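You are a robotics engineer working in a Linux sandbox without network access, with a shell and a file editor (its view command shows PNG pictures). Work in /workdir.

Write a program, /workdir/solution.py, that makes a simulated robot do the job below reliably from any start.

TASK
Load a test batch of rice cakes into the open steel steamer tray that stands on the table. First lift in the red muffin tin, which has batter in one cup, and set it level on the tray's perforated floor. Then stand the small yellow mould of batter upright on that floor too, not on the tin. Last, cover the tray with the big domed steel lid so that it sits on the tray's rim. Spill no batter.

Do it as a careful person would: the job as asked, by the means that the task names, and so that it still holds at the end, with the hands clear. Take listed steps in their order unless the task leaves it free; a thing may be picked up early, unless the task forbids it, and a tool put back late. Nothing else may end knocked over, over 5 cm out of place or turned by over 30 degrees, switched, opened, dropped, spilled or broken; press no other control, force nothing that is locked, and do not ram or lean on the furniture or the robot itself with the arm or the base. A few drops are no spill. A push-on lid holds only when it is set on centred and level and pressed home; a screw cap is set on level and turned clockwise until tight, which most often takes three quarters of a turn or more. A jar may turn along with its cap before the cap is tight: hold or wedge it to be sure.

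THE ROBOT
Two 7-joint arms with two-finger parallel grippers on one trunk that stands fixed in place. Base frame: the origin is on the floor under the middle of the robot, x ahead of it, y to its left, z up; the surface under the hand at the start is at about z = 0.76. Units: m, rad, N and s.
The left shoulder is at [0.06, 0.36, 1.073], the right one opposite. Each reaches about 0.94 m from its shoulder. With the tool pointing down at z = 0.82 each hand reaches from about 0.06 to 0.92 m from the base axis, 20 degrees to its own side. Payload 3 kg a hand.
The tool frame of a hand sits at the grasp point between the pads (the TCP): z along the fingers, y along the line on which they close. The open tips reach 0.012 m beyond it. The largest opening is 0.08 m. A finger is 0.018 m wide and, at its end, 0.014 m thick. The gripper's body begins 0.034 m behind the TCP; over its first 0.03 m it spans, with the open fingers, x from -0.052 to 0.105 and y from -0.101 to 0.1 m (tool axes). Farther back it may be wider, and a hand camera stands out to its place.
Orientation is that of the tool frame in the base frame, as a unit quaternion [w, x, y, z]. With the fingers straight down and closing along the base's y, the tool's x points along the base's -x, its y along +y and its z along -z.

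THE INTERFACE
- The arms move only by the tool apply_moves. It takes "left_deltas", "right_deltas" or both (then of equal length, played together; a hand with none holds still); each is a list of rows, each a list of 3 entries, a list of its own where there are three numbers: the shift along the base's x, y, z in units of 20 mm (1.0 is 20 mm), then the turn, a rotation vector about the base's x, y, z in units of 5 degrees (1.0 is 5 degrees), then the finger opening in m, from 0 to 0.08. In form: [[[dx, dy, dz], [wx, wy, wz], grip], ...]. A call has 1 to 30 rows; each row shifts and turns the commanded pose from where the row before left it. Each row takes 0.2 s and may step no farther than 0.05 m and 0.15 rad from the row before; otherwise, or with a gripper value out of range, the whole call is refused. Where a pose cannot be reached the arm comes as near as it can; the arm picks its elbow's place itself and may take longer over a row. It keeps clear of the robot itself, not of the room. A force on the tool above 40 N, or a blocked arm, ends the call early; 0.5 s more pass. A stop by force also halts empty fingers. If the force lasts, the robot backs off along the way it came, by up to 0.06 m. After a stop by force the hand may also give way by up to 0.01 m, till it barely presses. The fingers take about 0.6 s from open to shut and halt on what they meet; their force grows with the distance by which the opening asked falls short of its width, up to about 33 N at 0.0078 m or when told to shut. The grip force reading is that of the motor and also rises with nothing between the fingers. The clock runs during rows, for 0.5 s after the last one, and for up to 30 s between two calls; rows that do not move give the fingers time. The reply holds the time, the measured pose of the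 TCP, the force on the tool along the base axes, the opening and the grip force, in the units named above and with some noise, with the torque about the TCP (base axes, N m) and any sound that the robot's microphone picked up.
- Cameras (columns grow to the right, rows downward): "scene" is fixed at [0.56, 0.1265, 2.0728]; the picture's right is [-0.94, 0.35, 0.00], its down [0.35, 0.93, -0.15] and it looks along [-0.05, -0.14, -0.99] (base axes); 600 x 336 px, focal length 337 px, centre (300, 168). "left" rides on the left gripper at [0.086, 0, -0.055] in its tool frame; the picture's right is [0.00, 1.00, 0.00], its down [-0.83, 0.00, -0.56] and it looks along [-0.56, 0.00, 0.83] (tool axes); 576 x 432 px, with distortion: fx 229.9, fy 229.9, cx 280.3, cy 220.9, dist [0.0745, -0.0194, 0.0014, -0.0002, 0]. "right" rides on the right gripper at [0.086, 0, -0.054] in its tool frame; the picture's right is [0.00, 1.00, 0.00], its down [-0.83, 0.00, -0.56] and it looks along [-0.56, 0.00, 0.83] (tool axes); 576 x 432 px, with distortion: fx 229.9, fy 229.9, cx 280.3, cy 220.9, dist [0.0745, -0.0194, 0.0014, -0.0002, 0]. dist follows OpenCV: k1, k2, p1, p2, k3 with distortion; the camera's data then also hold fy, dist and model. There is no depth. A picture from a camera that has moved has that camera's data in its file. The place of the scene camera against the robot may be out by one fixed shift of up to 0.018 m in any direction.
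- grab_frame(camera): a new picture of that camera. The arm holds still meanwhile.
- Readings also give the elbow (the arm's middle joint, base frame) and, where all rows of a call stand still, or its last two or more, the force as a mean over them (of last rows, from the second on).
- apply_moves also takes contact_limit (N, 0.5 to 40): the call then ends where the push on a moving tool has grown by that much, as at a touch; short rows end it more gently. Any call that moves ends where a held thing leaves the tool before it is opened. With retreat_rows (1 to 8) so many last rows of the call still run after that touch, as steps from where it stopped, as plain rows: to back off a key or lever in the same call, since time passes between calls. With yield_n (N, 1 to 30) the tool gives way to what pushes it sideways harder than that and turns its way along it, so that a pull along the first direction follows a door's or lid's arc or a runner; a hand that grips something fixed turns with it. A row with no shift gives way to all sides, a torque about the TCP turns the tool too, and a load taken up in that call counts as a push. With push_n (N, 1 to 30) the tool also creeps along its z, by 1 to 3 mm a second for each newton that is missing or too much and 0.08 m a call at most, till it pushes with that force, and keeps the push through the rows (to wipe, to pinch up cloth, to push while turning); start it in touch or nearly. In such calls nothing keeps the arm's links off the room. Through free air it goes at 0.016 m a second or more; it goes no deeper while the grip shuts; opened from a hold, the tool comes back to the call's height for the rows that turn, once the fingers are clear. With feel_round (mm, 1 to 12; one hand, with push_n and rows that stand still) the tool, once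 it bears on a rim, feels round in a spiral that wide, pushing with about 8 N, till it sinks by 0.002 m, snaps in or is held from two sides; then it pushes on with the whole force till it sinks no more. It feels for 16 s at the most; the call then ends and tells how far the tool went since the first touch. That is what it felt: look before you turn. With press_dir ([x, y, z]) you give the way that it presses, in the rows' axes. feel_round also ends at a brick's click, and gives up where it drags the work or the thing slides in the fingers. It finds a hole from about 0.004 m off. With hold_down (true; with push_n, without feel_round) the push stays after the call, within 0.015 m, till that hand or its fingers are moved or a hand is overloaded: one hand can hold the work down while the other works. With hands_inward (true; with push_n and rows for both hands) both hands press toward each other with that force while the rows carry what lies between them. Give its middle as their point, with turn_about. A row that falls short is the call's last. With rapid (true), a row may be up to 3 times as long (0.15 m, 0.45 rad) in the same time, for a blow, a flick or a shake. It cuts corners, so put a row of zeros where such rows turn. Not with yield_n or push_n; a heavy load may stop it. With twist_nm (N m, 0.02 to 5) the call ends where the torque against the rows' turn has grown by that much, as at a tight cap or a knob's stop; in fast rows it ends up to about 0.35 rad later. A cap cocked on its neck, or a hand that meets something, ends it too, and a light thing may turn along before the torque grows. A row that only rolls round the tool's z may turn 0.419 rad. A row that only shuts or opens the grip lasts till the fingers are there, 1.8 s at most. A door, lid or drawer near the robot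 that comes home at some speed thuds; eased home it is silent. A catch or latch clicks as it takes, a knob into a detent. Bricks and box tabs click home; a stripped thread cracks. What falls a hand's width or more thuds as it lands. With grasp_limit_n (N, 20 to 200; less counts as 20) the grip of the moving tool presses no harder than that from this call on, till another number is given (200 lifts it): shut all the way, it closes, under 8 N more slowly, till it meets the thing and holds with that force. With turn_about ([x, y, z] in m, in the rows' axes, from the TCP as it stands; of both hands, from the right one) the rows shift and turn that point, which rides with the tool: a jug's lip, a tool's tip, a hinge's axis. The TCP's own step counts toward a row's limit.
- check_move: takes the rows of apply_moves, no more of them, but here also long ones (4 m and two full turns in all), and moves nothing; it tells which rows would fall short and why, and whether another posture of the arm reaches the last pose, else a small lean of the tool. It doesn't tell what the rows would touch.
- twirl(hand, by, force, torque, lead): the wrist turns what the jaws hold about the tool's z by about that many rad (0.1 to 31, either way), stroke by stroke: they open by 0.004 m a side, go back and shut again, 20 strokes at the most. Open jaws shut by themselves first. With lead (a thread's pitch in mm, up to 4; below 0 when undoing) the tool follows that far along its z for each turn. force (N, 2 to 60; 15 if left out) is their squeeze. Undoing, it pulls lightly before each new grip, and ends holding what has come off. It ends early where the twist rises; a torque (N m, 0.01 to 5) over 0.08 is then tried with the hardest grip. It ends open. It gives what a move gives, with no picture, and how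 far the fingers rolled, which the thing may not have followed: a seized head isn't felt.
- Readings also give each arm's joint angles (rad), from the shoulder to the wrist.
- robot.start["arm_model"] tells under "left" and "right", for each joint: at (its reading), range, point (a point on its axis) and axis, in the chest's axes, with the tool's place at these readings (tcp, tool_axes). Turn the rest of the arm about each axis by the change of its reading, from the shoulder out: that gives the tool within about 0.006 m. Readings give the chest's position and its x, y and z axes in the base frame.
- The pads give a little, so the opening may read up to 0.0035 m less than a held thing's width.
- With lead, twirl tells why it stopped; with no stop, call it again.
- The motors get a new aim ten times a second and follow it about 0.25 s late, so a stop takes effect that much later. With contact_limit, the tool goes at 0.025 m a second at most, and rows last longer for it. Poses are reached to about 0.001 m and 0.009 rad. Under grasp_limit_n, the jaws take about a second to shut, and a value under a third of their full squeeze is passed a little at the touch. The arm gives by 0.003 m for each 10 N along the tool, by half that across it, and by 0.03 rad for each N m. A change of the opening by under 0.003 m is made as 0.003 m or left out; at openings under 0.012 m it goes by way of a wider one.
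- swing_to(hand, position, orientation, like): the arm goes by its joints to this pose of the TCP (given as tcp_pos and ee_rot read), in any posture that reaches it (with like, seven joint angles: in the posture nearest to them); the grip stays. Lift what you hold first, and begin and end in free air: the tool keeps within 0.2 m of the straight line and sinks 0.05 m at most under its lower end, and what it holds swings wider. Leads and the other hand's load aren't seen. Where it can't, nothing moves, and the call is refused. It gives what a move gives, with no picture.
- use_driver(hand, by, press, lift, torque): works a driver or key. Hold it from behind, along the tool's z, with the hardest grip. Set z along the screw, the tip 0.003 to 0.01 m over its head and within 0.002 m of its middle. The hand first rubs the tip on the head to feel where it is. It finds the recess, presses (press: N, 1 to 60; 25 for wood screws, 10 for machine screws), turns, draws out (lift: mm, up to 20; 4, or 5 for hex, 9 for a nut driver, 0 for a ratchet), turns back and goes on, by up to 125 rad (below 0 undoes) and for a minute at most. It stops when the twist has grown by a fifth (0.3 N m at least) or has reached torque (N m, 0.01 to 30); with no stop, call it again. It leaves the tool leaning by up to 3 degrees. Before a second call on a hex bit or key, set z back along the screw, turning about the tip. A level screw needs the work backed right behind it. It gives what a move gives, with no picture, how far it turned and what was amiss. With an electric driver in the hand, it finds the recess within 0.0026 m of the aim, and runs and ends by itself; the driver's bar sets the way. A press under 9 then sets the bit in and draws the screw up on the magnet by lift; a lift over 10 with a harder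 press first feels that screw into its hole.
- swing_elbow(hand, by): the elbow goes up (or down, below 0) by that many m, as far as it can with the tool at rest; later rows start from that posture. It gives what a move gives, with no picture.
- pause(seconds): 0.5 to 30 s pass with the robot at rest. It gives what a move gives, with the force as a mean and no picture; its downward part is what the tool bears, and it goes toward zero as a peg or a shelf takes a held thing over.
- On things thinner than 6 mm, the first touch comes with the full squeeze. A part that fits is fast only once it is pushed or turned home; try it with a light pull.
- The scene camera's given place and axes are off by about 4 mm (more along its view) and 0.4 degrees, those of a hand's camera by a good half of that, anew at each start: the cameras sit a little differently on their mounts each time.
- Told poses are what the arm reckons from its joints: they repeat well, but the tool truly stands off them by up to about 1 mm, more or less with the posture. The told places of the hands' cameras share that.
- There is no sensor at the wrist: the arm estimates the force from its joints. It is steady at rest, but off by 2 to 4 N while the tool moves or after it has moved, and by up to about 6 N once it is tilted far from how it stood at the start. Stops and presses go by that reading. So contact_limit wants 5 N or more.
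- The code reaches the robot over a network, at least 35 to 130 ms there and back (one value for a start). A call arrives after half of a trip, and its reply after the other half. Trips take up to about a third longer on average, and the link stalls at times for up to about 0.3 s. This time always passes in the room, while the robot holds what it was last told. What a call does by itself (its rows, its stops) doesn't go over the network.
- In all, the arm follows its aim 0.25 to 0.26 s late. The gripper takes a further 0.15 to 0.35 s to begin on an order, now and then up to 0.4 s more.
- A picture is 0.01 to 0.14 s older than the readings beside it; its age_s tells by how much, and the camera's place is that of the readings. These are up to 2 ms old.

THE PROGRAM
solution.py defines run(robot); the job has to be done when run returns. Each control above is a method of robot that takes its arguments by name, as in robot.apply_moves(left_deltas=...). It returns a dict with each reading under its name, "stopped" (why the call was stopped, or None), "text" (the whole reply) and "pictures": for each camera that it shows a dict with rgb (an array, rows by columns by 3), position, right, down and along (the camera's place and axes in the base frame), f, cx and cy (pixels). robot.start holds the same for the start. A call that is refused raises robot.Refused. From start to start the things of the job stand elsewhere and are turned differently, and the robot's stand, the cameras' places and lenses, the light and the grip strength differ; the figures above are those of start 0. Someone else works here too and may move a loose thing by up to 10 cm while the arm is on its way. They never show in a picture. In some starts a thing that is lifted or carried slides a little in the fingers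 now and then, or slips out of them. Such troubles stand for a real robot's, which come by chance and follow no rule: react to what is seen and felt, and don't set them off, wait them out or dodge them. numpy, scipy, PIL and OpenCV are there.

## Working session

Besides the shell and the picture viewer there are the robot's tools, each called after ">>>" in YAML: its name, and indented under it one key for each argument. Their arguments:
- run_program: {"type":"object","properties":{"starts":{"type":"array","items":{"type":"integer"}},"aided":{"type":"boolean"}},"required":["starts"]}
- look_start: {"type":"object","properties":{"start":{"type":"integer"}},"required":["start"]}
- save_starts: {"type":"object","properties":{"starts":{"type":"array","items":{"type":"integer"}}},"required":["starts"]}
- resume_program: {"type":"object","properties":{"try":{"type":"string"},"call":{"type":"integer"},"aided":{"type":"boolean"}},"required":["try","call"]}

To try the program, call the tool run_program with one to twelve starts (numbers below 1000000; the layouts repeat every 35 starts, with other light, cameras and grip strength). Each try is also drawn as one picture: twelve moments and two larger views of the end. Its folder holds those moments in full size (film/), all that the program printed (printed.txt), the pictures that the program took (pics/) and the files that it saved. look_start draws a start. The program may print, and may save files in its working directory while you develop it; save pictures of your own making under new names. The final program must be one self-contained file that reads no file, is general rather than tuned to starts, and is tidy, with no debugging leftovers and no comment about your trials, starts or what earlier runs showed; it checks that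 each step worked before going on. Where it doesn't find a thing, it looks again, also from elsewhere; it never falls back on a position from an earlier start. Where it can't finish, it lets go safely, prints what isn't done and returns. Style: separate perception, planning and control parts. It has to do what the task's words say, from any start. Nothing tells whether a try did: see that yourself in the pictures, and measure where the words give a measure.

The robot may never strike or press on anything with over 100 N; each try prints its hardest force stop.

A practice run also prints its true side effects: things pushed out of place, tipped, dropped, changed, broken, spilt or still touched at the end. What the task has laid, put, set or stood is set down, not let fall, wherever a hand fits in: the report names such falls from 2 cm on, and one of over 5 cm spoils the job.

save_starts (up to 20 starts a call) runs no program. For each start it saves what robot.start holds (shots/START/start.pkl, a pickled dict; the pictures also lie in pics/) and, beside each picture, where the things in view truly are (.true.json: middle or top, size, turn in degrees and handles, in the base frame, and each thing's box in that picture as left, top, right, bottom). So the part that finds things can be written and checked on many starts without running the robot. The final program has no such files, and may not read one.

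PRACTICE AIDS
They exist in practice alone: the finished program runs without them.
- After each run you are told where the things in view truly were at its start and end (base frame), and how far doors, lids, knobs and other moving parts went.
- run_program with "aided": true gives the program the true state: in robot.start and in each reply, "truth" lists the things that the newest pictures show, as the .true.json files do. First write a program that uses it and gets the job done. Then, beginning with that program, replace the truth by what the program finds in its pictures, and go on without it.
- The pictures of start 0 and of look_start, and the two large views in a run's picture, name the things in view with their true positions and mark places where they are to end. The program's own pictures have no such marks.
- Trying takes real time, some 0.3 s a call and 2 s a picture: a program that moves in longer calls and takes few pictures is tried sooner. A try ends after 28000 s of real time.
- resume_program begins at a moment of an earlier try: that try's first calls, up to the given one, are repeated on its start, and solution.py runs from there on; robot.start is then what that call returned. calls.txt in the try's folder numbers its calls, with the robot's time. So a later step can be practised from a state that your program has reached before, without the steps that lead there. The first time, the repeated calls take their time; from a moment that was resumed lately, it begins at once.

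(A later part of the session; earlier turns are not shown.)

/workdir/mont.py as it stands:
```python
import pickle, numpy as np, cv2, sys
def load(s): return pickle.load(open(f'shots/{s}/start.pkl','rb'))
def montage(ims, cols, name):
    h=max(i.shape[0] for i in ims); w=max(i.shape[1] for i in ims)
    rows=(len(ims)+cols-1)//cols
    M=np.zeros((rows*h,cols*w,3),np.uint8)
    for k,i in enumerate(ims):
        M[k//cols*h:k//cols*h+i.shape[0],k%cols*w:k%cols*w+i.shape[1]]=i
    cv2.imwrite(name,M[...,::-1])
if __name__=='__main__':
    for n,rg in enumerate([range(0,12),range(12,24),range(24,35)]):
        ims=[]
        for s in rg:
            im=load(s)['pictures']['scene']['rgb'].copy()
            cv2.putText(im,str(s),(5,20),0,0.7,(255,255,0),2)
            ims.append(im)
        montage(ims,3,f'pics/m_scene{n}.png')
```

View /workdir/runs/036_start3072/film.png

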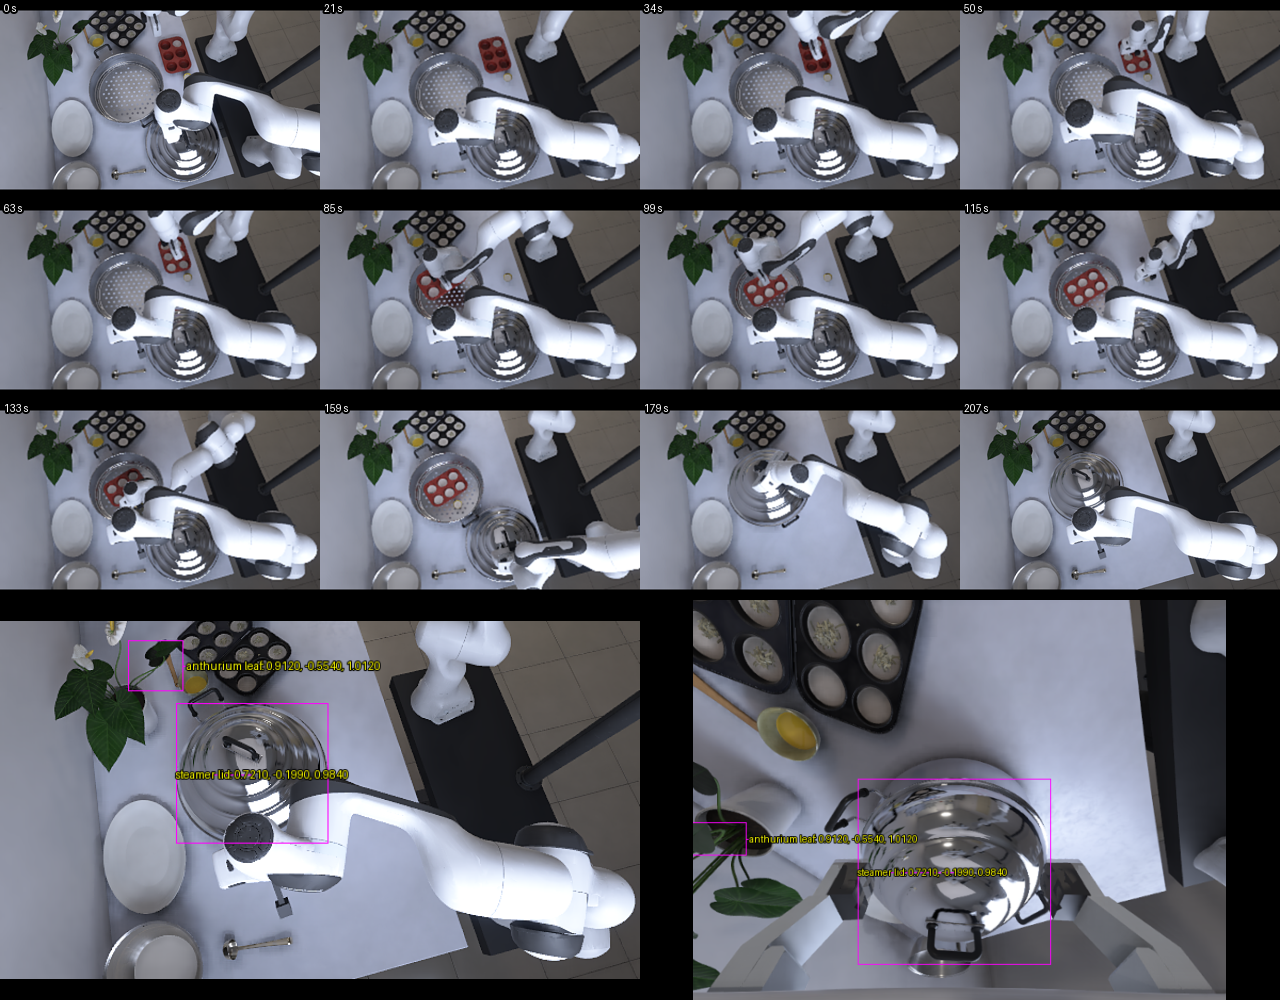

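```bash
cd /workdir && sed -n 520,1010p solution.py
```

```text
    return best.pose if best and best.support > least_support else None


ON_A_SURFACE = np.array([0.01, 0.01, 0.0003, 0.0, 0.0, 0.1])
ANY_WAY = np.array([0.006, 0.006, 0.006, 0.04, 0.04, 0.04])


# --- The tin: a red rectangle with round corners ---

def tin_distance(points):
    """How far points, in the tin's frame, lie outside its edge as seen from above."""
    beyond = np.abs(points[..., :2]) - (TIN_HALF - TIN_CORNER)
    return np.linalg.norm(np.maximum(beyond, 0), axis=-1) + np.minimum(beyond.max(axis=-1), 0) - TIN_CORNER


def tin_edge():
    """Points round the tin's edge, at the height of its underside, and the outward directions there."""
    rays = heading(np.linspace(0, 2 * np.pi, 96, endpoint=False))
    points = 0.2 * rays
    for _ in range(8):
        points -= tin_distance(points)[:, None] * rays
    core = np.append(TIN_HALF - TIN_CORNER, 0)
    return points, unit(points - np.clip(points, -core, core))


def tin_outline(eye, least_steepness):
    """The parts of the tin's edge that are seen steeply enough; at a flat angle its gloss can make it look grey."""
    points, outward = tin_edge()
    points = points + TIN_HEIGHT * UP
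    steep = unit(eye - points)[:, 2] > least_steepness
    return points[steep], np.cross(UP, outward[steep])


def tin_cue(view):
    return np.tanh(view.redness() / 0.5)


TIN_SHAPE = Shape(tin_cue, 0.5, partial(tin_outline, least_steepness=0.55))
LEANING_TIN_SHAPE = Shape(tin_cue, 0.5, partial(tin_outline, least_steepness=0.2))


def spot_tin(view):
    """Rough poses of level red patches of the tin's shape."""
    grid = Grid(TABLE_Z + TIN_HEIGHT, 0.005)
    redness, seen = view.from_above(view.redness(), grid)
    red = np.float32(np.clip((redness - 0.35) / 0.1, -1, 1) * seen)
    yaws = np.radians(np.arange(0, 180, 6))
    scores = []
    for yaw in yaws:
        distance = tin_distance(grid.offsets(0.17) @ rotation(yaw * UP)[:2, :2])
        inside, outside = (distance < -0.002) & (distance > -0.02), (distance > 0.002) & (distance < 0.02)
        kernel = np.float32(inside / inside.sum() - outside / outside.sum()) / 2
        scores.append(cv2.filter2D(red, -1, kernel, borderType=cv2.BORDER_CONSTANT))
    return [Pose.level(grid.points[i, j], yaws[np.argmax([score[i, j] for score in scores])])
            for i, j in grid.peaks(np.max(scores, axis=0), 0.35, 0.1)[:2]]


def spot_leaning_tin(view, tray):
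    """Rough poses of a tin that has fallen onto the tray's rim, or against it from outside or from within."""
    red = np.float32(ndimage.binary_fill_holes(view.redness() * view.clear > 0.4))
    grid = Grid(RIM_Z - 0.025, 0.005, tray.p, RIM_RADIUS + 0.25)
    patch, seen = view.from_above(red, grid)
    share = grid.ring_mean(patch * seen, 0.0, 0.15)
    if share.max() < 0.12:
        return []
    middle = grid.points[share > 0.9 * share.max()].mean(axis=0)
    points, outward = tin_edge()
    bands = np.stack([points - 0.01 * outward, points + 0.01 * outward])

    def pose_of(x):
        return Pose(middle + 0.1 * x[:3], rotation([x[3], x[4], 0]) @ rotation(x[5] * UP))

    def mismatch(x, image):
        inside, outside = view.sample(image, view.project(pose_of(x).apply(bands)))
        return np.mean(outside - inside)

    soft = cv2.GaussianBlur(red, (0, 0), 4.0)
    hinge = np.cross(UP, heading(bearing(middle - tray.p)))
    starts = [np.array([0, 0, 0, *(lean * hinge[:2]), yaw])
              for lean in np.linspace(-0.7, 0.7, 5) for yaw in np.radians(np.arange(0, 180, 15))]
    starts.sort(key=lambda x: mismatch(x, soft))
    best = min((optimize.minimize(mismatch, x, args=(soft,), method="Powell", options={"maxfev": 600})
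                for x in starts[:6]), key=lambda result: result.fun)
    return [pose_of(best.x) @ Pose.level(-TIN_HEIGHT * UP)]


# --- The mould: a small yellow ring round pale batter ---

def mould_outline(eye):
    outward = heading(np.linspace(0, 2 * np.pi, 60, endpoint=False))
    top, foot = MOULD_RADIUS * outward + MOULD_HEIGHT * UP, MOULD_FOOT_RADIUS * outward
    tangents = np.cross(UP, outward)
    wall_hidden = ((eye - top) * np.cross(tangents, top - foot)).sum(axis=1) < 0
    return top[wall_hidden], tangents[wall_hidden]


MOULD_SHAPE = Shape(View.yellowness, 0.4, mould_outline)


def spot_mould(view):
    """Rough poses of level yellow rings of the mould's size."""
    grid = Grid(TABLE_Z + MOULD_HEIGHT, 0.0015)
    yellowness, seen = view.from_above(view.yellowness(), grid)
    yellow = cv2.GaussianBlur(yellowness, (0, 0), 1.0)
    rays = heading(np.linspace(0, 2 * np.pi, 24, endpoint=False))
    rises = [np.clip(grid.beside(yellow, (MOULD_RADIUS - 0.003) * ray)
                     - grid.beside(yellow, (MOULD_RADIUS + 0.012) * ray), -0.1, 0.3) / 0.3 for ray in rays]
    pale = grid.ring_mean(yellow, 0.022, MOULD_RADIUS) > grid.ring_mean(yellow, 0.0, 0.012)
    score = cv2.GaussianBlur(np.mean(rises, axis=0), (0, 0), 2.0) * (pale & ndimage.binary_erosion(seen, iterations=12))
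    return [Pose.level(grid.points[i, j]) for i, j in grid.peaks(score, 0.4, 0.03)[:3]]


# --- The lid: a large circle with a black bow handle above its middle ---

def handle_axis():
    """Points along the middle of the lid's handle, from foot to foot, and its direction there."""
    bend = np.linspace(0, np.pi / 2, 7)[1:-1]
    half = np.vstack([
        np.linspace([BAR_HALF, 0, -LEG_LENGTH], [BAR_HALF, 0, -BAR_BEND], 10),
        [BAR_HALF - BAR_BEND, 0, -BAR_BEND] + BAR_BEND * heading(bend)[:, [0, 2, 1]],
        np.linspace([BAR_HALF - BAR_BEND, 0, 0], [0.0015, 0, 0], 10)])
    points = np.vstack([half, half[::-1] * [-1, 1, 1]])
    return points, unit(np.gradient(points, axis=0))


HANDLE_AXIS, HANDLE_ALONG = handle_axis()


def handle_outline(eye):
    aside = BAR_RADIUS * unit(np.cross(HANDLE_AXIS - eye, HANDLE_ALONG))
    points, tangents = np.vstack([HANDLE_AXIS + aside, HANDLE_AXIS - aside]), np.vstack([HANDLE_ALONG, -HANDLE_ALONG])
    passes = np.linalg.norm(np.cross(unit(points - eye)[:, None], HANDLE_AXIS - eye), axis=2).min(axis=1)
    uncovered = passes > 0.93 * BAR_RADIUS
    return points[uncovered], tangents[uncovered]


LID_SHAPE = Shape(lambda view: -view.brightness(), 0.4, handle_outline)


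def spot_lid_circles(view, tray):
    """Circles of the lid's size on the table, the tray's own left out."""
    grid = Grid(TABLE_Z + SKIRT_HEIGHT, 0.004)
    image, seen = view.from_above(cv2.GaussianBlur(view.brightness(), (0, 0), 0.8), grid)
    slopes = np.stack(np.gradient(image), axis=-1) * ndimage.binary_erosion(seen, iterations=2)[..., None]
    score = np.zeros_like(image)
    rays = heading(np.linspace(0, 2 * np.pi, 60, endpoint=False))
    for ray in rays:
        across, along = np.abs(slopes @ ray[:2]), np.abs(slopes @ np.cross(UP, ray)[:2])
        edge = cv2.dilate(np.float32(np.clip((across - 2 * along) / 0.08, 0, 1)), np.ones((2, 2)))
        score += grid.beside(edge, LID_RADIUS * ray) / len(rays)
    score[level_distance(grid.points, tray.p) < RIM_RADIUS + 0.7 * LID_RADIUS] = 0
    return [Fit(Pose.level(grid.points[i, j]), score[i, j]) for i, j in grid.peaks(score, 0.55, 0.04)[:3]]


def spot_handle(views, around, reach, yaws):
    """The level pose, within reach of a point, at which the lid's handle looks darkest."""
    places = Grid(around[2], 0.003, around, reach).points.reshape(-1, 1, 3)
    brightness = [cv2.GaussianBlur(view.brightness(), (0, 0), 1.0) for view in views]
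    turns = [rotation(yaw * UP) for yaw in yaws]
    scores = np.array([sum(dark_bar_score(view, image, places + HANDLE_AXIS[::2] @ turn.T, HANDLE_ALONG[::2] @ turn.T)
                           for view, image in zip(views, brightness)) for turn in turns]) / len(views)
    k, place = np.unravel_index(np.argmax(scores), scores.shape)
    return Fit(Pose(places[place, 0], turns[k]), scores[k, place])


def spot_lid(view, tray):
    """The rough pose of the lid on the table: a circle with the handle over its middle."""
    options = []
    for circle in spot_lid_circles(view, tray):
        handle = spot_handle([view], at_height(circle.pose.p, LID_ON_TABLE_Z), 0.03, np.radians(np.arange(0, 180, 7.5)))
        if handle.support > 0.15:
            options.append(Fit(handle.pose, circle.support + handle.support))
    return max(options, key=lambda fit: fit.support).pose if options else None


def measure_lid(views, guess, freedom, reach):
    """The lid's pose from close views of its handle, if that lies within reach of the guess."""
    rough = spot_handle(views, guess.p, reach, guess.yaw + np.radians(np.arange(-20, 21, 5)))
    fit = fit_outline(LID_SHAPE, rough.pose, views, freedom)
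    return fit.pose if fit.support > 0.65 else None


def slid_poses(pinched):
    """Guesses for a held lid, given its pose had it not slid since the grip."""
    return [pinched.shifted(-slide * UP) for slide in (0.0, 0.008, 0.016)]


def measure_slide(pinched, own_view):
    """Roughly how far the lid has slid down in the fingers."""
    lid = best_fit(LID_SHAPE, slid_poses(pinched), own_view, np.array([0, 0, 0.008, 0.02, 0, 0]), 0.6) or pinched
    return pinched.p[2] - lid.p[2]


def measure_held_lid(pinched, own_view, side_view):
    """How the lid hangs: the view from the side shows its slide and pitch; the hand's own, its roll about the bar."""
    lid = best_fit(LID_SHAPE, slid_poses(pinched), side_view, np.array([0.003, 0, 0.008, 0, 0.02, 0]), 0.6) or pinched
    return best_fit(LID_SHAPE, [lid], own_view, np.array([0, 0, 0, 0.02, 0, 0]), 0.6, camera_sigma=0.002) or lid


# --- Finding the tin and the mould ---

def standing(poses, tray, near):
    """The poses set on the table or the tray's floor; if near is given, only those close to it."""
    return [pose.at_height(FLOOR_Z if in_tray(pose, tray) else TABLE_Z) for pose in poses
            if near is None or level_distance(pose.p, near.p) < 0.2]


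def find_mould(view, tray, near=None):
    return best_fit(MOULD_SHAPE, standing(spot_mould(view), tray, near), view, ON_A_SURFACE, 0.65)


def crosses_wall(tin, tray):
    beyond = level_distance(tin.apply(tin_edge()[0]), tray.p) - RIM_RADIUS
    return beyond.min() < -0.025 and beyond.max() > 0.02


def find_tin(view, tray, near=None):
    """The tin, flat or leaning. A poor flat fit comes last: the tray's wall mirrors a tin that lies next to it."""
    known_lean = [] if near is None or stands_flat(near) else [near]
    flat = [pose for pose in standing(spot_tin(view), tray, near) if not crosses_wall(pose, tray)]
    return (best_fit(LEANING_TIN_SHAPE, known_lean, view, 3 * ANY_WAY)
            or best_fit(TIN_SHAPE, flat, view, ON_A_SURFACE)
            or best_fit(LEANING_TIN_SHAPE, spot_leaning_tin(view, tray), view, 3 * ANY_WAY)
            or best_fit(TIN_SHAPE, flat, view, ON_A_SURFACE, 0.4))


# ----------------------------------------------------------------------------
# Planning
# ----------------------------------------------------------------------------

SHOULDERS = {"left": np.array([0.06, 0.36, 1.073]), "right": np.array([0.06, -0.36, 1.073])}
OUTWARD = {"left": 1, "right": -1}
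CAMERA_IN_TOOL = np.array([0.086, 0.0, -0.054])
EASY_REACH = 0.78
HOVER_Z = 1.01
LID_LEAN = np.radians(45)
LID_HOVER_Z = LID_SEATED_Z + SKIRT_HEIGHT + 0.027
LID_CARRY_Z = TRAY_HANDLE_Z + 0.035 + LID_DEPTH


def tool_pose(point, yaw, lean=0.0):
    """The tool pointing down, its camera behind it as seen along yaw, its tips leaning ahead."""
    return Pose(np.asarray(point, float), rotation(yaw * UP) @ rotation([0, -lean, 0]) @ TOOL_DOWN)


def tool_yaw(pose):
    """The tool's yaw, counted so that it never jumps within the wrist's range."""
    middle = np.radians(30)
    return wrap(bearing(pose.R[:, 1]) - np.pi / 2 - middle) + middle


def camera_at(point, yaw, lean=0.0):
    tool = tool_pose(point, yaw, lean)
    return tool.shifted(-tool.R @ CAMERA_IN_TOOL)


def straight_path(start, end, count):
    """Poses from start to end in equal steps, turning the way the wrist can."""
    swing = tool_yaw(end) - tool_yaw(start)
    rest = Rotation.from_matrix((rotation(swing * UP) @ start.R).T @ end.R).as_rotvec()
    return [Pose(start.p + s * (end.p - start.p), rotation(s * swing * UP) @ start.R @ rotation(s * rest))
            for s in np.linspace(0, 1, count + 1)]


def toward_tray(side, tray):
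    return bearing(tray.p - SHOULDERS[side])


# --- Where to look from ---

def survey_poses(side, tray):
    """Poses from which a hand's camera overlooks its half of the table, and the tray once that is known."""
    out = OUTWARD[side]
    poses = [camera_at([0.36, 0.23 * out, 1.25], 0.0, np.radians(-19)),
             camera_at([0.52, 0.36 * out, 1.28], np.radians(-35 * out), np.radians(-25)),
             camera_at([0.40, 0.45 * out, 1.25], np.radians(-70 * out), np.radians(-15))]
    return poses if tray is None else poses + [watch_pose(side, tray)]


def watch_pose(side, tray):
    """Out of the other hand's way, with the tray's floor in view."""
    yaw = toward_tray(side, tray) - OUTWARD[side] * np.radians(45)
    return camera_at(at_height(tray.p, 1.25) - 0.42 * heading(yaw), yaw)


def calibration_poses(side, tray):
    """Close views of the tray's floor from different directions."""
    ahead = toward_tray(side, tray)
    if side == "left":
        return [camera_at(at_height(tray.p, 1.15) - 0.27 * heading(ahead), ahead), watch_pose(side, tray)]
    return [camera_at(at_height(tray.p, 1.09) - 0.15 * heading(yaw) - 0.03 * heading(ahead), yaw)
            for yaw in ahead + np.radians([-50, 70])]


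def broadside_pose(tray):
    """The right hand's camera looks across the lid's handle, past the left hand, over the tray."""
    yaw = toward_tray("left", tray) + np.radians(100)
    return camera_at(at_height(tray.p, LID_HOVER_Z + 0.042) - 0.29 * heading(yaw), yaw, np.radians(42))


def handle_view_poses(lid):
    """To either side behind the lid's handle, where its bar and both its legs show."""
    return [lid @ tool_pose([-0.06, aside, 0.07], 0.0, LID_LEAN) for aside in (0.11, -0.11)]


# --- The tin and the mould ---

@dataclass(frozen=True, eq=False)
class Transfer:
    """The tool's poses for moving a dish, in their order, and the dish's pose after that."""
    side: str
    far_look: Pose
    near_look: Pose
    grasp: Pose
    lifted: Pose
    arrival: Pose
    release: Pose
    goal: Pose

    @property
    def drawn_off(self):
        return self.grasp.drawn_back(0.04)

    def waypoints(self):
        """The poses that have to be in reach."""
        return [self.far_look, self.drawn_off, self.grasp, self.lifted, self.arrival, self.release]


def hand_clearance(tool, tray, lid):
    """The level gap between the gripper's body and the tray's wall, its handles or the lid."""
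    body = tool.apply([(x, y, 0) for x in np.linspace(-0.052, 0.105, 7) for y in np.linspace(-0.1, 0.1, 9)])
    beyond_wall = level_distance(body, tray.p) - RIM_RADIUS
    if in_tray(tool, tray):
        return np.min(-beyond_wall)
    return min(beyond_wall.min(), level_distance(body, lid.p).min() - LID_RADIUS,
               level_distance(body[:, None], tray_handles(tray)).min() - 0.02)


def carry_height(dish, grasp, release, tray, lid):
    """Just over the tray's rim, unless the way passes a handle or the lid."""
    way = np.linspace(grasp.p, release.p, 20)
    top = RIM_Z
    if level_distance(way[:, None], tray_handles(tray)).min() < dish.radius + 0.025:
        top = TRAY_HANDLE_Z + 0.008
    if level_distance(way, lid.p).min() < dish.radius + 0.16:
        top = max(top, LID_ON_TABLE_Z - 0.04)
    return top + dish.grip_height + 0.035


def drawn_into_reach(side, point, along, most):
    """The point slid along a direction, by no more than most, till the hand reaches it with ease."""
    options = point + np.outer(np.linspace(-most, most, 15), along)
    excess = np.maximum(level_distance(options, SHOULDERS[side]) - EASY_REACH, 0)
    return options[np.argmin(excess + 0.01 * level_distance(options, point))]


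def tin_goal(side, tray, places):
    """Across the tray and off its middle, which leaves room for the mould on the left."""
    left = tray.R[:, 0] * np.sign(tray.R[1, 0])
    along = np.cross(left, UP)
    point = drawn_into_reach(side, at_height(tray.p, FLOOR_Z) - 0.033 * left, along, 0.028)
    return Pose.level(point, bearing(along))


def mould_goal(side, tray, places):
    """Beside the tin, on the side with more room, with yaw pointing away from the tray's middle."""
    tin = places["tin"]
    aside = tin.R[:, 1] * np.sign(tin.R[:, 1] @ (tray.p - tin.p))
    out = (tin.p - tray.p) @ aside + TIN_HALF[1] + 0.02 + MOULD_RADIUS
    point = drawn_into_reach(side, at_height(tray.p, FLOOR_Z) + out * aside, tin.R[:, 0], 0.05)
    return Pose.level(point, bearing(point - tray.p))


def tin_is_placed(tin, tray, places):
    edge = tin.apply(tin_edge()[0])
    room = FLOOR_RADIUS - TIN_HALF[1] + abs((tin.p - tray.p) @ tin.R[:, 1])
    return stands_flat(tin) and level_distance(edge, tray.p).max() < FLOOR_RADIUS and room > 2 * MOULD_RADIUS + 0.06


def mould_is_placed(mould, tray, places):
    gap = tin_distance(places["tin"].inverse().apply(mould.p)) - MOULD_RADIUS
    return gap > 0.004 and level_distance(mould.p, tray.p) < FLOOR_RADIUS - MOULD_RADIUS - 0.02


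@dataclass(frozen=True)
class Dish:
    """A thing that is gripped from above at its middle and set on the tray's floor."""
    name: str
    find: Callable
    goal: Callable
    is_placed: Callable
    radius: float
    symmetry: int           # the number of yaws at which it can be gripped
    grip_height: float      # of the TCP over its underside
    opening: float
    held_widths: tuple
    near_look: tuple        # the TCP's place for the last picture, in the axes of the grasp
    hollows: tuple = ()     # empty ones, by which shut fingers can drag it


# The fingers go into the tin's two empty middle cups and pinch the web between them.
TIN = Dish("tin", find_tin, tin_goal, tin_is_placed, radius=0.15, symmetry=2, grip_height=0.017,
           opening=0.056, held_widths=(0.026, 0.036), near_look=(0.045, 0, -0.09), hollows=TIN_MIDDLE_CUPS)
MOULD = Dish("mould", find_mould, mould_goal, mould_is_placed, radius=MOULD_RADIUS, symmetry=24, grip_height=0.018,
             opening=0.08, held_widths=(0.045, 0.062), near_look=(0, 0, -0.06))


def plan_transfers(dish, pose, tray, places):
    """The ways to move a dish to its goal, the best first: clear of things, with little turning.

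    A dish that does not stand flat is measured less well and may hang askew, so it is given more room.
    """
    grip_margin, carry_margin = (0.0, 0.0) if stands_flat(pose) else (0.003, 0.03)
    grip_point = (dish.grip_height + grip_margin) * UP
    options = []
    for side in ("right", "left"):
        goal = dish.goal(side, tray, places)
        release = goal @ tool_pose(grip_point, 0.0)
        for k in range(dish.symmetry):
            grasp = pose @ tool_pose(grip_point, 2 * np.pi * k / dish.symmetry)
            if not np.radians(-100) < tool_yaw(grasp) - bearing(grasp.p - SHOULDERS[side]) < np.radians(130):
                continue
            cramped = max(0.045 - hand_clearance(grasp, tray, places["lid"]), 0)
            too_near = level_distance(grasp.p, SHOULDERS[side]) < 0.285
            cost = 100 * cramped + abs(tool_yaw(grasp) - tool_yaw(release)) + 2 * (side == "left") + 4 * too_near
            height = carry_height(dish, grasp, release, tray, places["lid"]) + carry_margin
            upright, half_leaning, _ = straight_path(tool_pose(grasp.p, tool_yaw(grasp)), grasp, 2)
            options.append((cost, Transfer(
                side, half_leaning @ Pose.level((0.03, 0, -0.23)), grasp @ Pose.level(dish.near_look), grasp,
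                upright.at_height(height), release.at_height(height), release, goal)))
    return [transfer for _, transfer in sorted(options, key=lambda option: option[0])]


def plan_drag(dish, pose, grasp, tray, lid):
    """Where the tray's wall leaves the hand no room for the grasp: the tool's way that drags the dish clear."""
    if not dish.hollows or not stands_flat(pose) or hand_clearance(grasp, tray, lid) > 0.012:
        return None
    away = heading(bearing(pose.p - tray.p) + np.pi * in_tray(pose, tray))
    start = Pose(at_height(max(pose.apply(dish.hollows), key=away.dot), grasp.p[2]), grasp.R)
    return start, start.shifted(0.05 * away)


# --- The lid ---

# The tool in the lid's frame. It leans along the bar, for reach, and holds the bar high on
# its pads, which leaves room for a slide; behind the pads the fingers would not grip it.
LID_PINCH = tool_pose(-0.006 * UP, 0.0, LID_LEAN)


def facing_tray(lid, tray):
    """The lid's pose made level, with its x along the bar toward the tray's side."""
    ahead = toward_tray("left", tray) - np.radians(15)
    return Pose.level(lid.p, ahead + wrap(2 * (lid.yaw - ahead)) / 2)


def lid_escape(lid, tray):
    """The least level shift that takes the lid out from under the tray's handles."""
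    places = Grid(lid.p[2], 0.005, lid.p, 0.16).points.reshape(-1, 3)
    lack = sum(np.maximum(LID_RADIUS + need - distance, 0) for need, distance in (
        (0.03, level_distance(places[:, None], tray_handles(tray)).min(axis=1)),
        (RIM_RADIUS + 0.01, level_distance(places, tray.p)),
        (0.16, level_distance(places, SHOULDERS["left"]))))
    return places[np.argmin(10 * lack + level_distance(places, lid.p))] - lid.p


def lid_arrival(tray):
    return Pose.level(at_height(tray.p, LID_CARRY_Z), toward_tray("left", tray)) @ LID_PINCH


def lid_correction(lid):
    """A lid whose skirt rests on the rim is high on that side, so it belongs farther toward its low side."""
    return 0.004 * unit(at_height(lid.R[:, 2], 0)) * (lid.tilt > np.radians(1))


def skirt_middle(lid):
    return lid.apply([0, 0, -LID_DEPTH])


def lid_is_seated(lid, tray):
    """With its skirt resting on the rim instead of inside it, the lid stands higher and askew."""
    return (abs(lid.p[2] - LID_SEATED_Z) < 0.003 and lid.tilt < np.radians(1.6)
            and level_distance(lid.p, tray.p) < 0.011)


# ----------------------------------------------------------------------------
# Control
# ----------------------------------------------------------------------------

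class Setback(Exception):
    """A step did not work; it may be tried again."""
```

```bash
cd /workdir && sed -n 1010,1507p solution.py
```

```text
@dataclass(frozen=True)
class Pace:
    """The longest shift and turn of one row."""
    shift: float
    turn: float


FREE = Pace(0.04, 0.12)
NEAR = Pace(0.02, 0.08)
CARRY = Pace(0.017, 0.06)
GENTLE = Pace(0.008, 0.02)
FEEL = Pace(0.004, 0.02)
ROWS_A_CALL = 30
ROUGHLY = 0.08
TOUCH_FORCE = 8


class Arms:
    """Both arms, with the readings that they share."""

    def __init__(self, robot):
        self.robot = robot
        self.readings = robot.start
        self.by_side = {side: Arm(self, side) for side in SHOULDERS}

    def __getitem__(self, side):
        return self.by_side[side]

    def __iter__(self):
        return iter(self.by_side.values())

    def other(self, side):
        return self["left" if side == "right" else "right"]

    def call(self, control, **arguments):
        try:
            self.readings = getattr(self.robot, control)(**arguments)
        except self.robot.Refused as refusal:
            raise Setback(f"the robot refused a move: {refusal}") from refusal
        return self.readings["stopped"]


class Arm:
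    def __init__(self, arms, side):
        self.arms = arms
        self.side = side
        self.opening = 0.08
        self.opening_before_grip = 0.08
        self.trail = []
        self.mount_error = np.zeros(6)
        self.first_joints = list(self.reading("joint angles"))

    def reading(self, name):
        return self.arms.readings[f"{self.side}_{name}"]

    @property
    def pose(self):
        w, x, y, z = self.reading("ee_rot")
        return Pose(np.array(self.reading("tcp_pos"), float), Rotation.from_quat([x, y, z, w]).as_matrix())

    @property
    def width(self):
        return self.reading("grip_width")

    @property
    def is_holding(self):
        return self.opening == 0 and self.width > 0.006

    def solids(self):
        return gripper_solids(self.pose, self.width)

    def look(self, hidden=None):
        picture = self.arms.robot.grab_frame(camera=self.side)["pictures"][self.side]
        return View(self.side, picture, self.mount_error, self.solids() if hidden is None else hidden)

    # --- Moving ---

    def rows(self, poses):
        steps = [start.step_to(end) for start, end in zip(poses, poses[1:])]
        return [[(shift / 0.02).tolist(), (turn / np.radians(5)).tolist(), self.opening] for shift, turn in steps]

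    def apply(self, rows, **options):
        return self.arms.call("apply_moves", **{f"{self.side}_deltas": rows}, **options)

    def can_follow(self, waypoints):
        poses = [self.pose]
        for waypoint in waypoints:
            poses += straight_path(poses[-1], waypoint, 3)[1:]
        reply = self.arms.robot.check_move(**{f"{self.side}_deltas": self.rows(poses)})
        return "fall short" not in reply["text"]

    def drive(self, target, pace, **options):
        """Moves straight toward the target with what it holds; gives the reason if it was stopped."""
        held, stop = self.is_holding, None
        shift, turn = self.pose.step_to(target)
        turning = np.linalg.norm(turn) + abs(tool_yaw(target) - tool_yaw(self.pose) - turn[2])
        count = int(max(np.linalg.norm(shift) / pace.shift, turning / pace.turn)) + 1
        rows = self.rows(straight_path(self.pose, target, count))
        while rows and not stop:
            stop, rows = self.apply(rows[:ROWS_A_CALL], **options), rows[ROWS_A_CALL:]
        if held and not self.is_holding:
            raise Setback("it slipped out of the fingers")
        return stop

    def move(self, target, pace=FREE, within=0.005):
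        """Moves to the target and checks that it got there."""
        for _ in range(2):
            stop = self.drive(target, pace)
            if stop:
                raise Setback(f"the {self.side} arm was {stop}")
            shift, turn = self.pose.step_to(target)
            if np.linalg.norm(shift) < within and np.linalg.norm(turn) < 6 * within:
                return
        raise Setback(f"the {self.side} arm fell short")

    def view_from(self, pose):
        """A picture from about this pose; the camera's true place comes with it."""
        self.move(pose, within=ROUGHLY)
        return self.look()

    def feel(self, target):
        """Moves slowly toward the target and stops at a touch; tells whether there was one."""
        return self.drive(target, FEEL, contact_limit=TOUCH_FORCE) is not None

    def feel_into(self, pose):
        """Feels its way to the pose along the fingers."""
        self.move(pose.drawn_back(0.035), NEAR, within=0.003)
        if self.feel(pose) and np.linalg.norm(pose.p - self.pose.p) > 0.004:
            raise Setback("the fingers met something on their way in")

    def drag(self, start, end):
        """Dips the nearly shut fingers into a hollow and draws the thing along."""
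        self.opening = 0.004
        self.move(start.drawn_back(0.13), NEAR)
        self.feel_into(start)
        self.move(end, GENTLE)
        self.withdraw()

    def withdraw(self):
        """Draws the open fingers back from a thing, and up over the tray's rim."""
        self.move(self.pose.drawn_back(0.08), NEAR, within=ROUGHLY)
        if self.pose.p[2] < HOVER_Z:
            self.move(self.pose.at_height(HOVER_Z), NEAR, within=ROUGHLY)

    def unwind(self, pose):
        """Takes the empty hand to a pose in free air, with the arm in about the posture that it began in."""
        with suppress(Setback):
            self.move(pose, within=ROUGHLY)
            if np.abs(np.subtract(self.reading("joint angles"), self.first_joints))[:6].max() < 1.0:
                return
        x, y, z, w = Rotation.from_matrix(pose.R).as_quat()
        self.arms.call("swing_to", hand=self.side, position=pose.p.tolist(), orientation=[w, x, y, z],
                       like=self.first_joints)

    # --- Holding ---

    def set_opening(self, opening):
        """A stop by force halts the fingers, so the order is then given again."""
        self.opening = opening
        for _ in range(3):
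            if not self.apply(self.rows([self.pose] * 2)):
                break

    def take(self, grasp, widths):
        """Shuts the fingers at the grasp and checks the width of what they hold."""
        self.feel_into(grasp)
        self.opening_before_grip, self.trail = self.opening, []
        self.set_opening(0.0)
        if not widths[0] < self.width < widths[1]:
            raise Setback(f"the fingers shut to {self.width:.3f} m, which is not the grip that was planned")

    def carry(self, target, pace=CARRY):
        self.trail.append(self.pose)
        self.move(target, pace, within=0.004)

    def lower_to_rest(self, expected):
        """Lowers what is held till it stands, and gives how far over the expected pose that is.

        The force reading is rough, so a touch that comes early has to come again.
        """
        for _ in range(4):
            start_z = self.pose.p[2]
            if not self.feel(expected.shifted(-0.012 * UP)):
                raise Setback("nothing bore it where it was to be set down")
            if self.pose.p[2] < expected.p[2] + 0.004 or start_z - self.pose.p[2] < 0.003:
                break
        return self.pose.p[2] - expected.p[2]

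    def let_go(self):
        self.set_opening(self.opening_before_grip)
        self.withdraw()

    def put_back(self):
        """Sets what is held down where it was taken, or else on whatever lies below."""
        try:
            for pose in self.trail[:0:-1]:
                self.move(pose, CARRY)
            self.lower_to_rest(self.trail[0])
        except Setback:
            if self.is_holding:
                self.lower_to_rest(self.pose.at_height(TABLE_Z + 0.024))

    def get_free(self):
        """After a setback: empties the hand without dropping anything, and takes it out of the way."""
        with suppress(Setback):
            if self.opening == 0 and self.trail:
                self.set_opening(0.0)
                if self.is_holding:
                    self.put_back()
        with suppress(Setback):
            if self.opening == 0:
                self.set_opening(self.opening_before_grip)
            self.withdraw()


# ----------------------------------------------------------------------------
# The job
# ----------------------------------------------------------------------------

ATTEMPTS = 8


class Job:
    """Each step makes one try, from however things stand, and tells whether its result is seen to be right."""

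    def __init__(self, robot):
        self.arms = Arms(robot)
        self.tray = None
        self.rim_bias = {}
        self.places = {}
        self.looks = Counter()
        self.set_by_hand = set()
        self.lid_aim = np.zeros(3)

    def steps(self):
        return [("finding the tray and the lid", self.survey),
                ("setting the tin on the tray's floor", lambda: self.load(TIN)),
                ("standing the mould on the tray's floor", lambda: self.load(MOULD)),
                ("covering the tray with the lid", self.cover)]

    def attempt(self, name, step):
        for _ in range(ATTEMPTS):
            try:
                if step():
                    return True
            except Setback as setback:
                print(f"While {name}: {setback}.")
                self.recover()
        return False

    def recover(self):
        for arm in sorted(self.arms, key=lambda arm: not arm.is_holding):
            arm.get_free()
        if self.tray is not None:
            for arm in self.arms:
                with suppress(Setback):
                    arm.unwind(watch_pose(arm.side, self.tray))

    def stand_aside(self, arm):
        arm.move(watch_pose(arm.side, self.tray), within=ROUGHLY)

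    def grip(self, name, arm, grasp, widths):
        self.set_by_hand.discard(name)
        arm.take(grasp, widths)
        self.looks.clear()

    # --- Looking ---

    def search(self, name, find, first_side):
        """Looks over the table from one place after another till find gives something.

        If nothing has been gripped since the last search, that may have erred: this one goes on from the next place.
        """
        arms = (self.arms[first_side], self.arms.other(first_side))
        stations = [station for poses in zip(*(survey_poses(arm.side, self.tray) for arm in arms))
                    for station in zip(arms, poses)]
        for _ in stations:
            arm, pose = stations[self.looks[name] % len(stations)]
            self.looks[name] += 1
            found = find(arm.view_from(pose))
            if found is not None:
                return found
        raise Setback(f"the {name} is nowhere to be seen")

    def survey(self):
        """Measures the tray, and with its lattice of holes the hand cameras' errors; finds the lid."""
        self.tray = self.search("tray", find_tray, "right").pose
        sightings = []
        for arm in (self.arms["right"], self.arms["left"]):
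            sightings += filter(None, [find_tray(arm.view_from(pose))
                                       for pose in calibration_poses(arm.side, self.tray)])
            self.stand_aside(arm)
        middle = np.median([sighting.pose.p for sighting in sightings] + [self.tray.p], axis=0)
        sightings = [sighting for sighting in sightings if level_distance(sighting.pose.p, middle) < 0.012]
        if len(sightings) < 3:
            raise Setback("the views of the tray do not agree")
        tray, mount_errors = calibrate(sightings)
        self.tray = turn_to_handles(tray, [sighting.view for sighting in sightings])
        for arm in self.arms:
            arm.mount_error = mount_errors[arm.side]
            rim = find_rim(arm.look(), self.tray.p)
            if rim is None or level_distance(rim, self.tray.p) > RIM_DOUBT:
                raise Setback("the tray's rim is not where its floor is")
            self.rim_bias[arm.side] = rim - self.tray.p
        self.places["lid"] = self.search("lid", lambda view: spot_lid(view, self.tray), "left")
        return True

    def follow_tray(self, watcher):
        """Follows the tray, and what stands in it, if it has been moved; tells whether it has."""
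        moved = False
        for _ in range(2):
            view = watcher.view_from(watch_pose(watcher.side, self.tray))
            tray = find_moved_tray(view, self.tray, self.rim_bias[watcher.side])
            if tray is None:
                break
            self.places.update({name: tray @ self.tray.inverse() @ pose
                                for name, pose in self.places.items() if in_tray(pose, self.tray)})
            self.tray, moved = tray, True
        return moved

    # --- The tin and the mould ---

    def load(self, dish):
        self.places[dish.name] = self.search(dish.name, lambda view: dish.find(view, self.tray), "right")
        if not self.is_placed(dish):
            transfer = self.approach(dish)
            arm = self.arms[transfer.side]
            drag = plan_drag(dish, self.places[dish.name], transfer.grasp, self.tray, self.places["lid"])
            if drag:
                arm.drag(*drag)
            else:
                self.set_down(dish, arm, self.pick_up(dish, arm, transfer))
        return self.is_placed(dish)

    def is_placed(self, dish):
        """A dish that fell into its place still has to be set down there."""
        return dish.name in self.set_by_hand and dish.is_placed(self.places[dish.name], self.tray, self.places)

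    def see(self, dish, arm):
        """Updates the dish's place from the arm's camera; gives how far that has shifted it."""
        before = self.places[dish.name]
        pose = dish.find(arm.look(), self.tray, before)
        if pose is None:
            raise Setback(f"the {dish.name} is not where it was expected")
        self.places[dish.name] = pose
        return level_distance(pose.p, before.p)

    def transfers(self, dish, side):
        return [transfer for transfer in plan_transfers(dish, self.places[dish.name], self.tray, self.places)
                if side in (None, transfer.side)]

    def choose_transfer(self, dish):
        for side in dict.fromkeys(transfer.side for transfer in self.transfers(dish, None)):
            self.follow_tray(self.arms.other(side))
            for transfer in self.transfers(dish, side)[:3]:
                if self.arms[side].can_follow(transfer.waypoints()):
                    return transfer
        raise Setback(f"the {dish.name} or its place in the tray is out of reach")

    def replan(self, dish, transfer):
        """The same way of moving the dish, brought up to what has been seen since."""
        return min(self.transfers(dish, transfer.side), default=transfer,
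                   key=lambda option: abs(tool_yaw(option.grasp) - tool_yaw(transfer.grasp)))

    def approach(self, dish):
        """Brings a hand over the dish, with a new plan each time that it is seen to lie elsewhere."""
        for _ in range(3):
            transfer = self.choose_transfer(dish)
            arm = self.arms[transfer.side]
            arm.opening = dish.opening
            arm.move(transfer.far_look, within=0.03)
            if self.see(dish, arm) < 0.03:
                return self.replan(dish, transfer)
        raise Setback(f"the views of the {dish.name} do not agree")

    def pick_up(self, dish, arm, transfer):
        """Takes a last look from close by, grips the dish, draws it off what it rests on and lifts it."""
        arm.move(transfer.near_look, within=0.045)
        if self.see(dish, arm) > 0.012:
            raise Setback(f"the {dish.name} has been moved")
        transfer = self.replan(dish, transfer)
        self.grip(dish.name, arm, transfer.grasp, dish.held_widths)
        arm.carry(transfer.drawn_off)
        arm.carry(transfer.lifted)
        if arm.width < dish.held_widths[0] and not in_tray(transfer.grasp, self.tray):
            raise Setback(f"the {dish.name} has slid in the fingers and needs a new grip")
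        return transfer

    def set_down(self, dish, arm, transfer):
        """Carries the dish to its goal, wherever the tray is by then, and looks at how it stands."""
        watcher = self.arms.other(arm.side)
        arm.carry(transfer.arrival)
        if self.follow_tray(watcher):
            transfer = self.replan(dish, transfer)
            arm.carry(transfer.arrival)
        arm.carry(transfer.release.shifted(0.03 * UP))
        if arm.lower_to_rest(transfer.release) > 0.025:
            raise Setback(f"the {dish.name} came to rest too high")
        self.places[dish.name] = transfer.goal
        self.set_by_hand.add(dish.name)
        arm.let_go()
        self.see(dish, arm)

    # --- The lid ---

    def cover(self):
        arm, watcher = self.arms["left"], self.arms["right"]
        arm.opening = 0.06
        if "lid" not in self.places:
            self.places["lid"] = self.look_for_lid()
        if not in_tray(self.places["lid"], self.tray):
            self.stand_aside(watcher)
            self.follow_tray(arm)
        lid = self.see_lid()
        if "lid" in self.set_by_hand and lid_is_seated(lid, self.tray):
            return True
        self.take_lid(arm, lid)
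        if in_tray(lid, self.tray):
            self.lid_aim += lid_correction(lid)
        else:
            self.bring_lid(arm, watcher, lid)
        self.seat_lid(arm, watcher)
        return lid_is_seated(self.see_lid(), self.tray)

    def look_for_lid(self):
        """A lid that is not seen on the table is looked for, from close by, on the tray."""
        try:
            return self.search("lid", lambda view: spot_lid(view, self.tray), "left")
        except Setback:
            return Pose.level(at_height(self.tray.p, LID_SEATED_Z), toward_tray("left", self.tray))

    def see_lid(self):
        """Measures the lid from both sides of its handle."""
        arm, guess = self.arms["left"], self.places.pop("lid")
        views = [arm.view_from(pose) for pose in handle_view_poses(facing_tray(guess, self.tray))]
        if in_tray(guess, self.tray):
            views.append(self.arms["right"].view_from(broadside_pose(self.tray)))
            lid = measure_lid(views, guess, ANY_WAY, 0.03)
        else:
            lid = measure_lid(views, guess, ON_A_SURFACE, 0.12)
        if lid is None:
            raise Setback("the lid's handle is not where it was expected")
        self.places["lid"] = lid
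        return lid

    def take_lid(self, arm, lid):
        grasp = facing_tray(lid, self.tray) @ LID_PINCH
        arm.move(grasp.drawn_back(0.08), NEAR)
        fit = fit_outline(LID_SHAPE, lid, [arm.look()], ON_A_SURFACE)
        if fit.support < 0.6 or level_distance(fit.pose.p, lid.p) > 0.008:
            raise Setback("the lid has been moved")
        self.grip("lid", arm, grasp, (0.008, 0.018))
        del self.places["lid"]

    def bring_lid(self, arm, watcher, lid):
        """From the table, out from under the tray's handles, to over the tray."""
        arm.carry(arm.pose.shifted(0.04 * UP), GENTLE)
        arm.carry(arm.pose.shifted(lid_escape(lid, self.tray) + 0.015 * UP))
        arm.carry(arm.pose.at_height(LID_CARRY_Z + LID_PINCH.p[2]))
        if measure_slide(arm.pose @ LID_PINCH.inverse(), arm.look(hidden=())) > 0.01:
            raise Setback("the lid has slid in the fingers and needs a new grip")
        self.follow_tray(watcher)
        arm.carry(lid_arrival(self.tray))
        if self.follow_tray(watcher):
            arm.carry(lid_arrival(self.tray))

    def seat_lid(self, arm, watcher):
        """Levels and centres the hanging lid over the rim, lowers it till it rests, and lets go."""
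        arm.carry(arm.pose.at_height(LID_HOVER_Z + LID_PINCH.p[2]))
        watcher.move(broadside_pose(self.tray), within=ROUGHLY)
        for _ in range(3):
            own_view, side_view = arm.look(hidden=()), watcher.look(watcher.solids() + arm.solids())
            lid = measure_held_lid(arm.pose @ LID_PINCH.inverse(), own_view, side_view)
            goal = Pose.level(at_height(self.tray.p + self.lid_aim, lid.p[2]), lid.yaw)
            arm.move(goal @ lid.inverse() @ arm.pose, FEEL)
            if level_distance([lid.p, skirt_middle(lid)], goal.p).max() < 0.003:
                break
        arm.lower_to_rest(arm.pose.shifted((LID_SEATED_Z - goal.p[2]) * UP))
        self.places["lid"] = goal.at_height(LID_SEATED_Z)
        self.set_by_hand.add("lid")
        arm.let_go()


def run(robot):
    job = Job(robot)
    undone = job.steps()
    while undone and job.attempt(*undone[0]):
        undone.pop(0)
    if job.tray is not None:
        for arm in job.arms:
            with suppress(Setback):
                job.stand_aside(arm)
    if undone:
        print("Not done: " + "; ".join(name for name, _ in undone) + ".")
    else:
        print("Done: the tin and the mould stand in the tray, and the lid sits on its rim.")
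```

```bash
cd /workdir && python - <<'E'
import cv2,sys
sys.path.insert(0,'/workdir')
from mont import montage
ims=[]
for s,L in ((3072,['028_right','031_right','053_right','056_right']),(3343,['027_right','030_right','052_right','055_right'])):
    for n in L:
        im=cv2.imread(f'runs/036_start{s}/pics/{n}.png')[...,::-1].copy()
        cv2.putText(im,f'{s} {n}',(5,20),0,0.7,(255,255,0),2)
        ims.append(im)
montage(ims,4,'pics/slip36.png')
E
```

```text
(no output)
```

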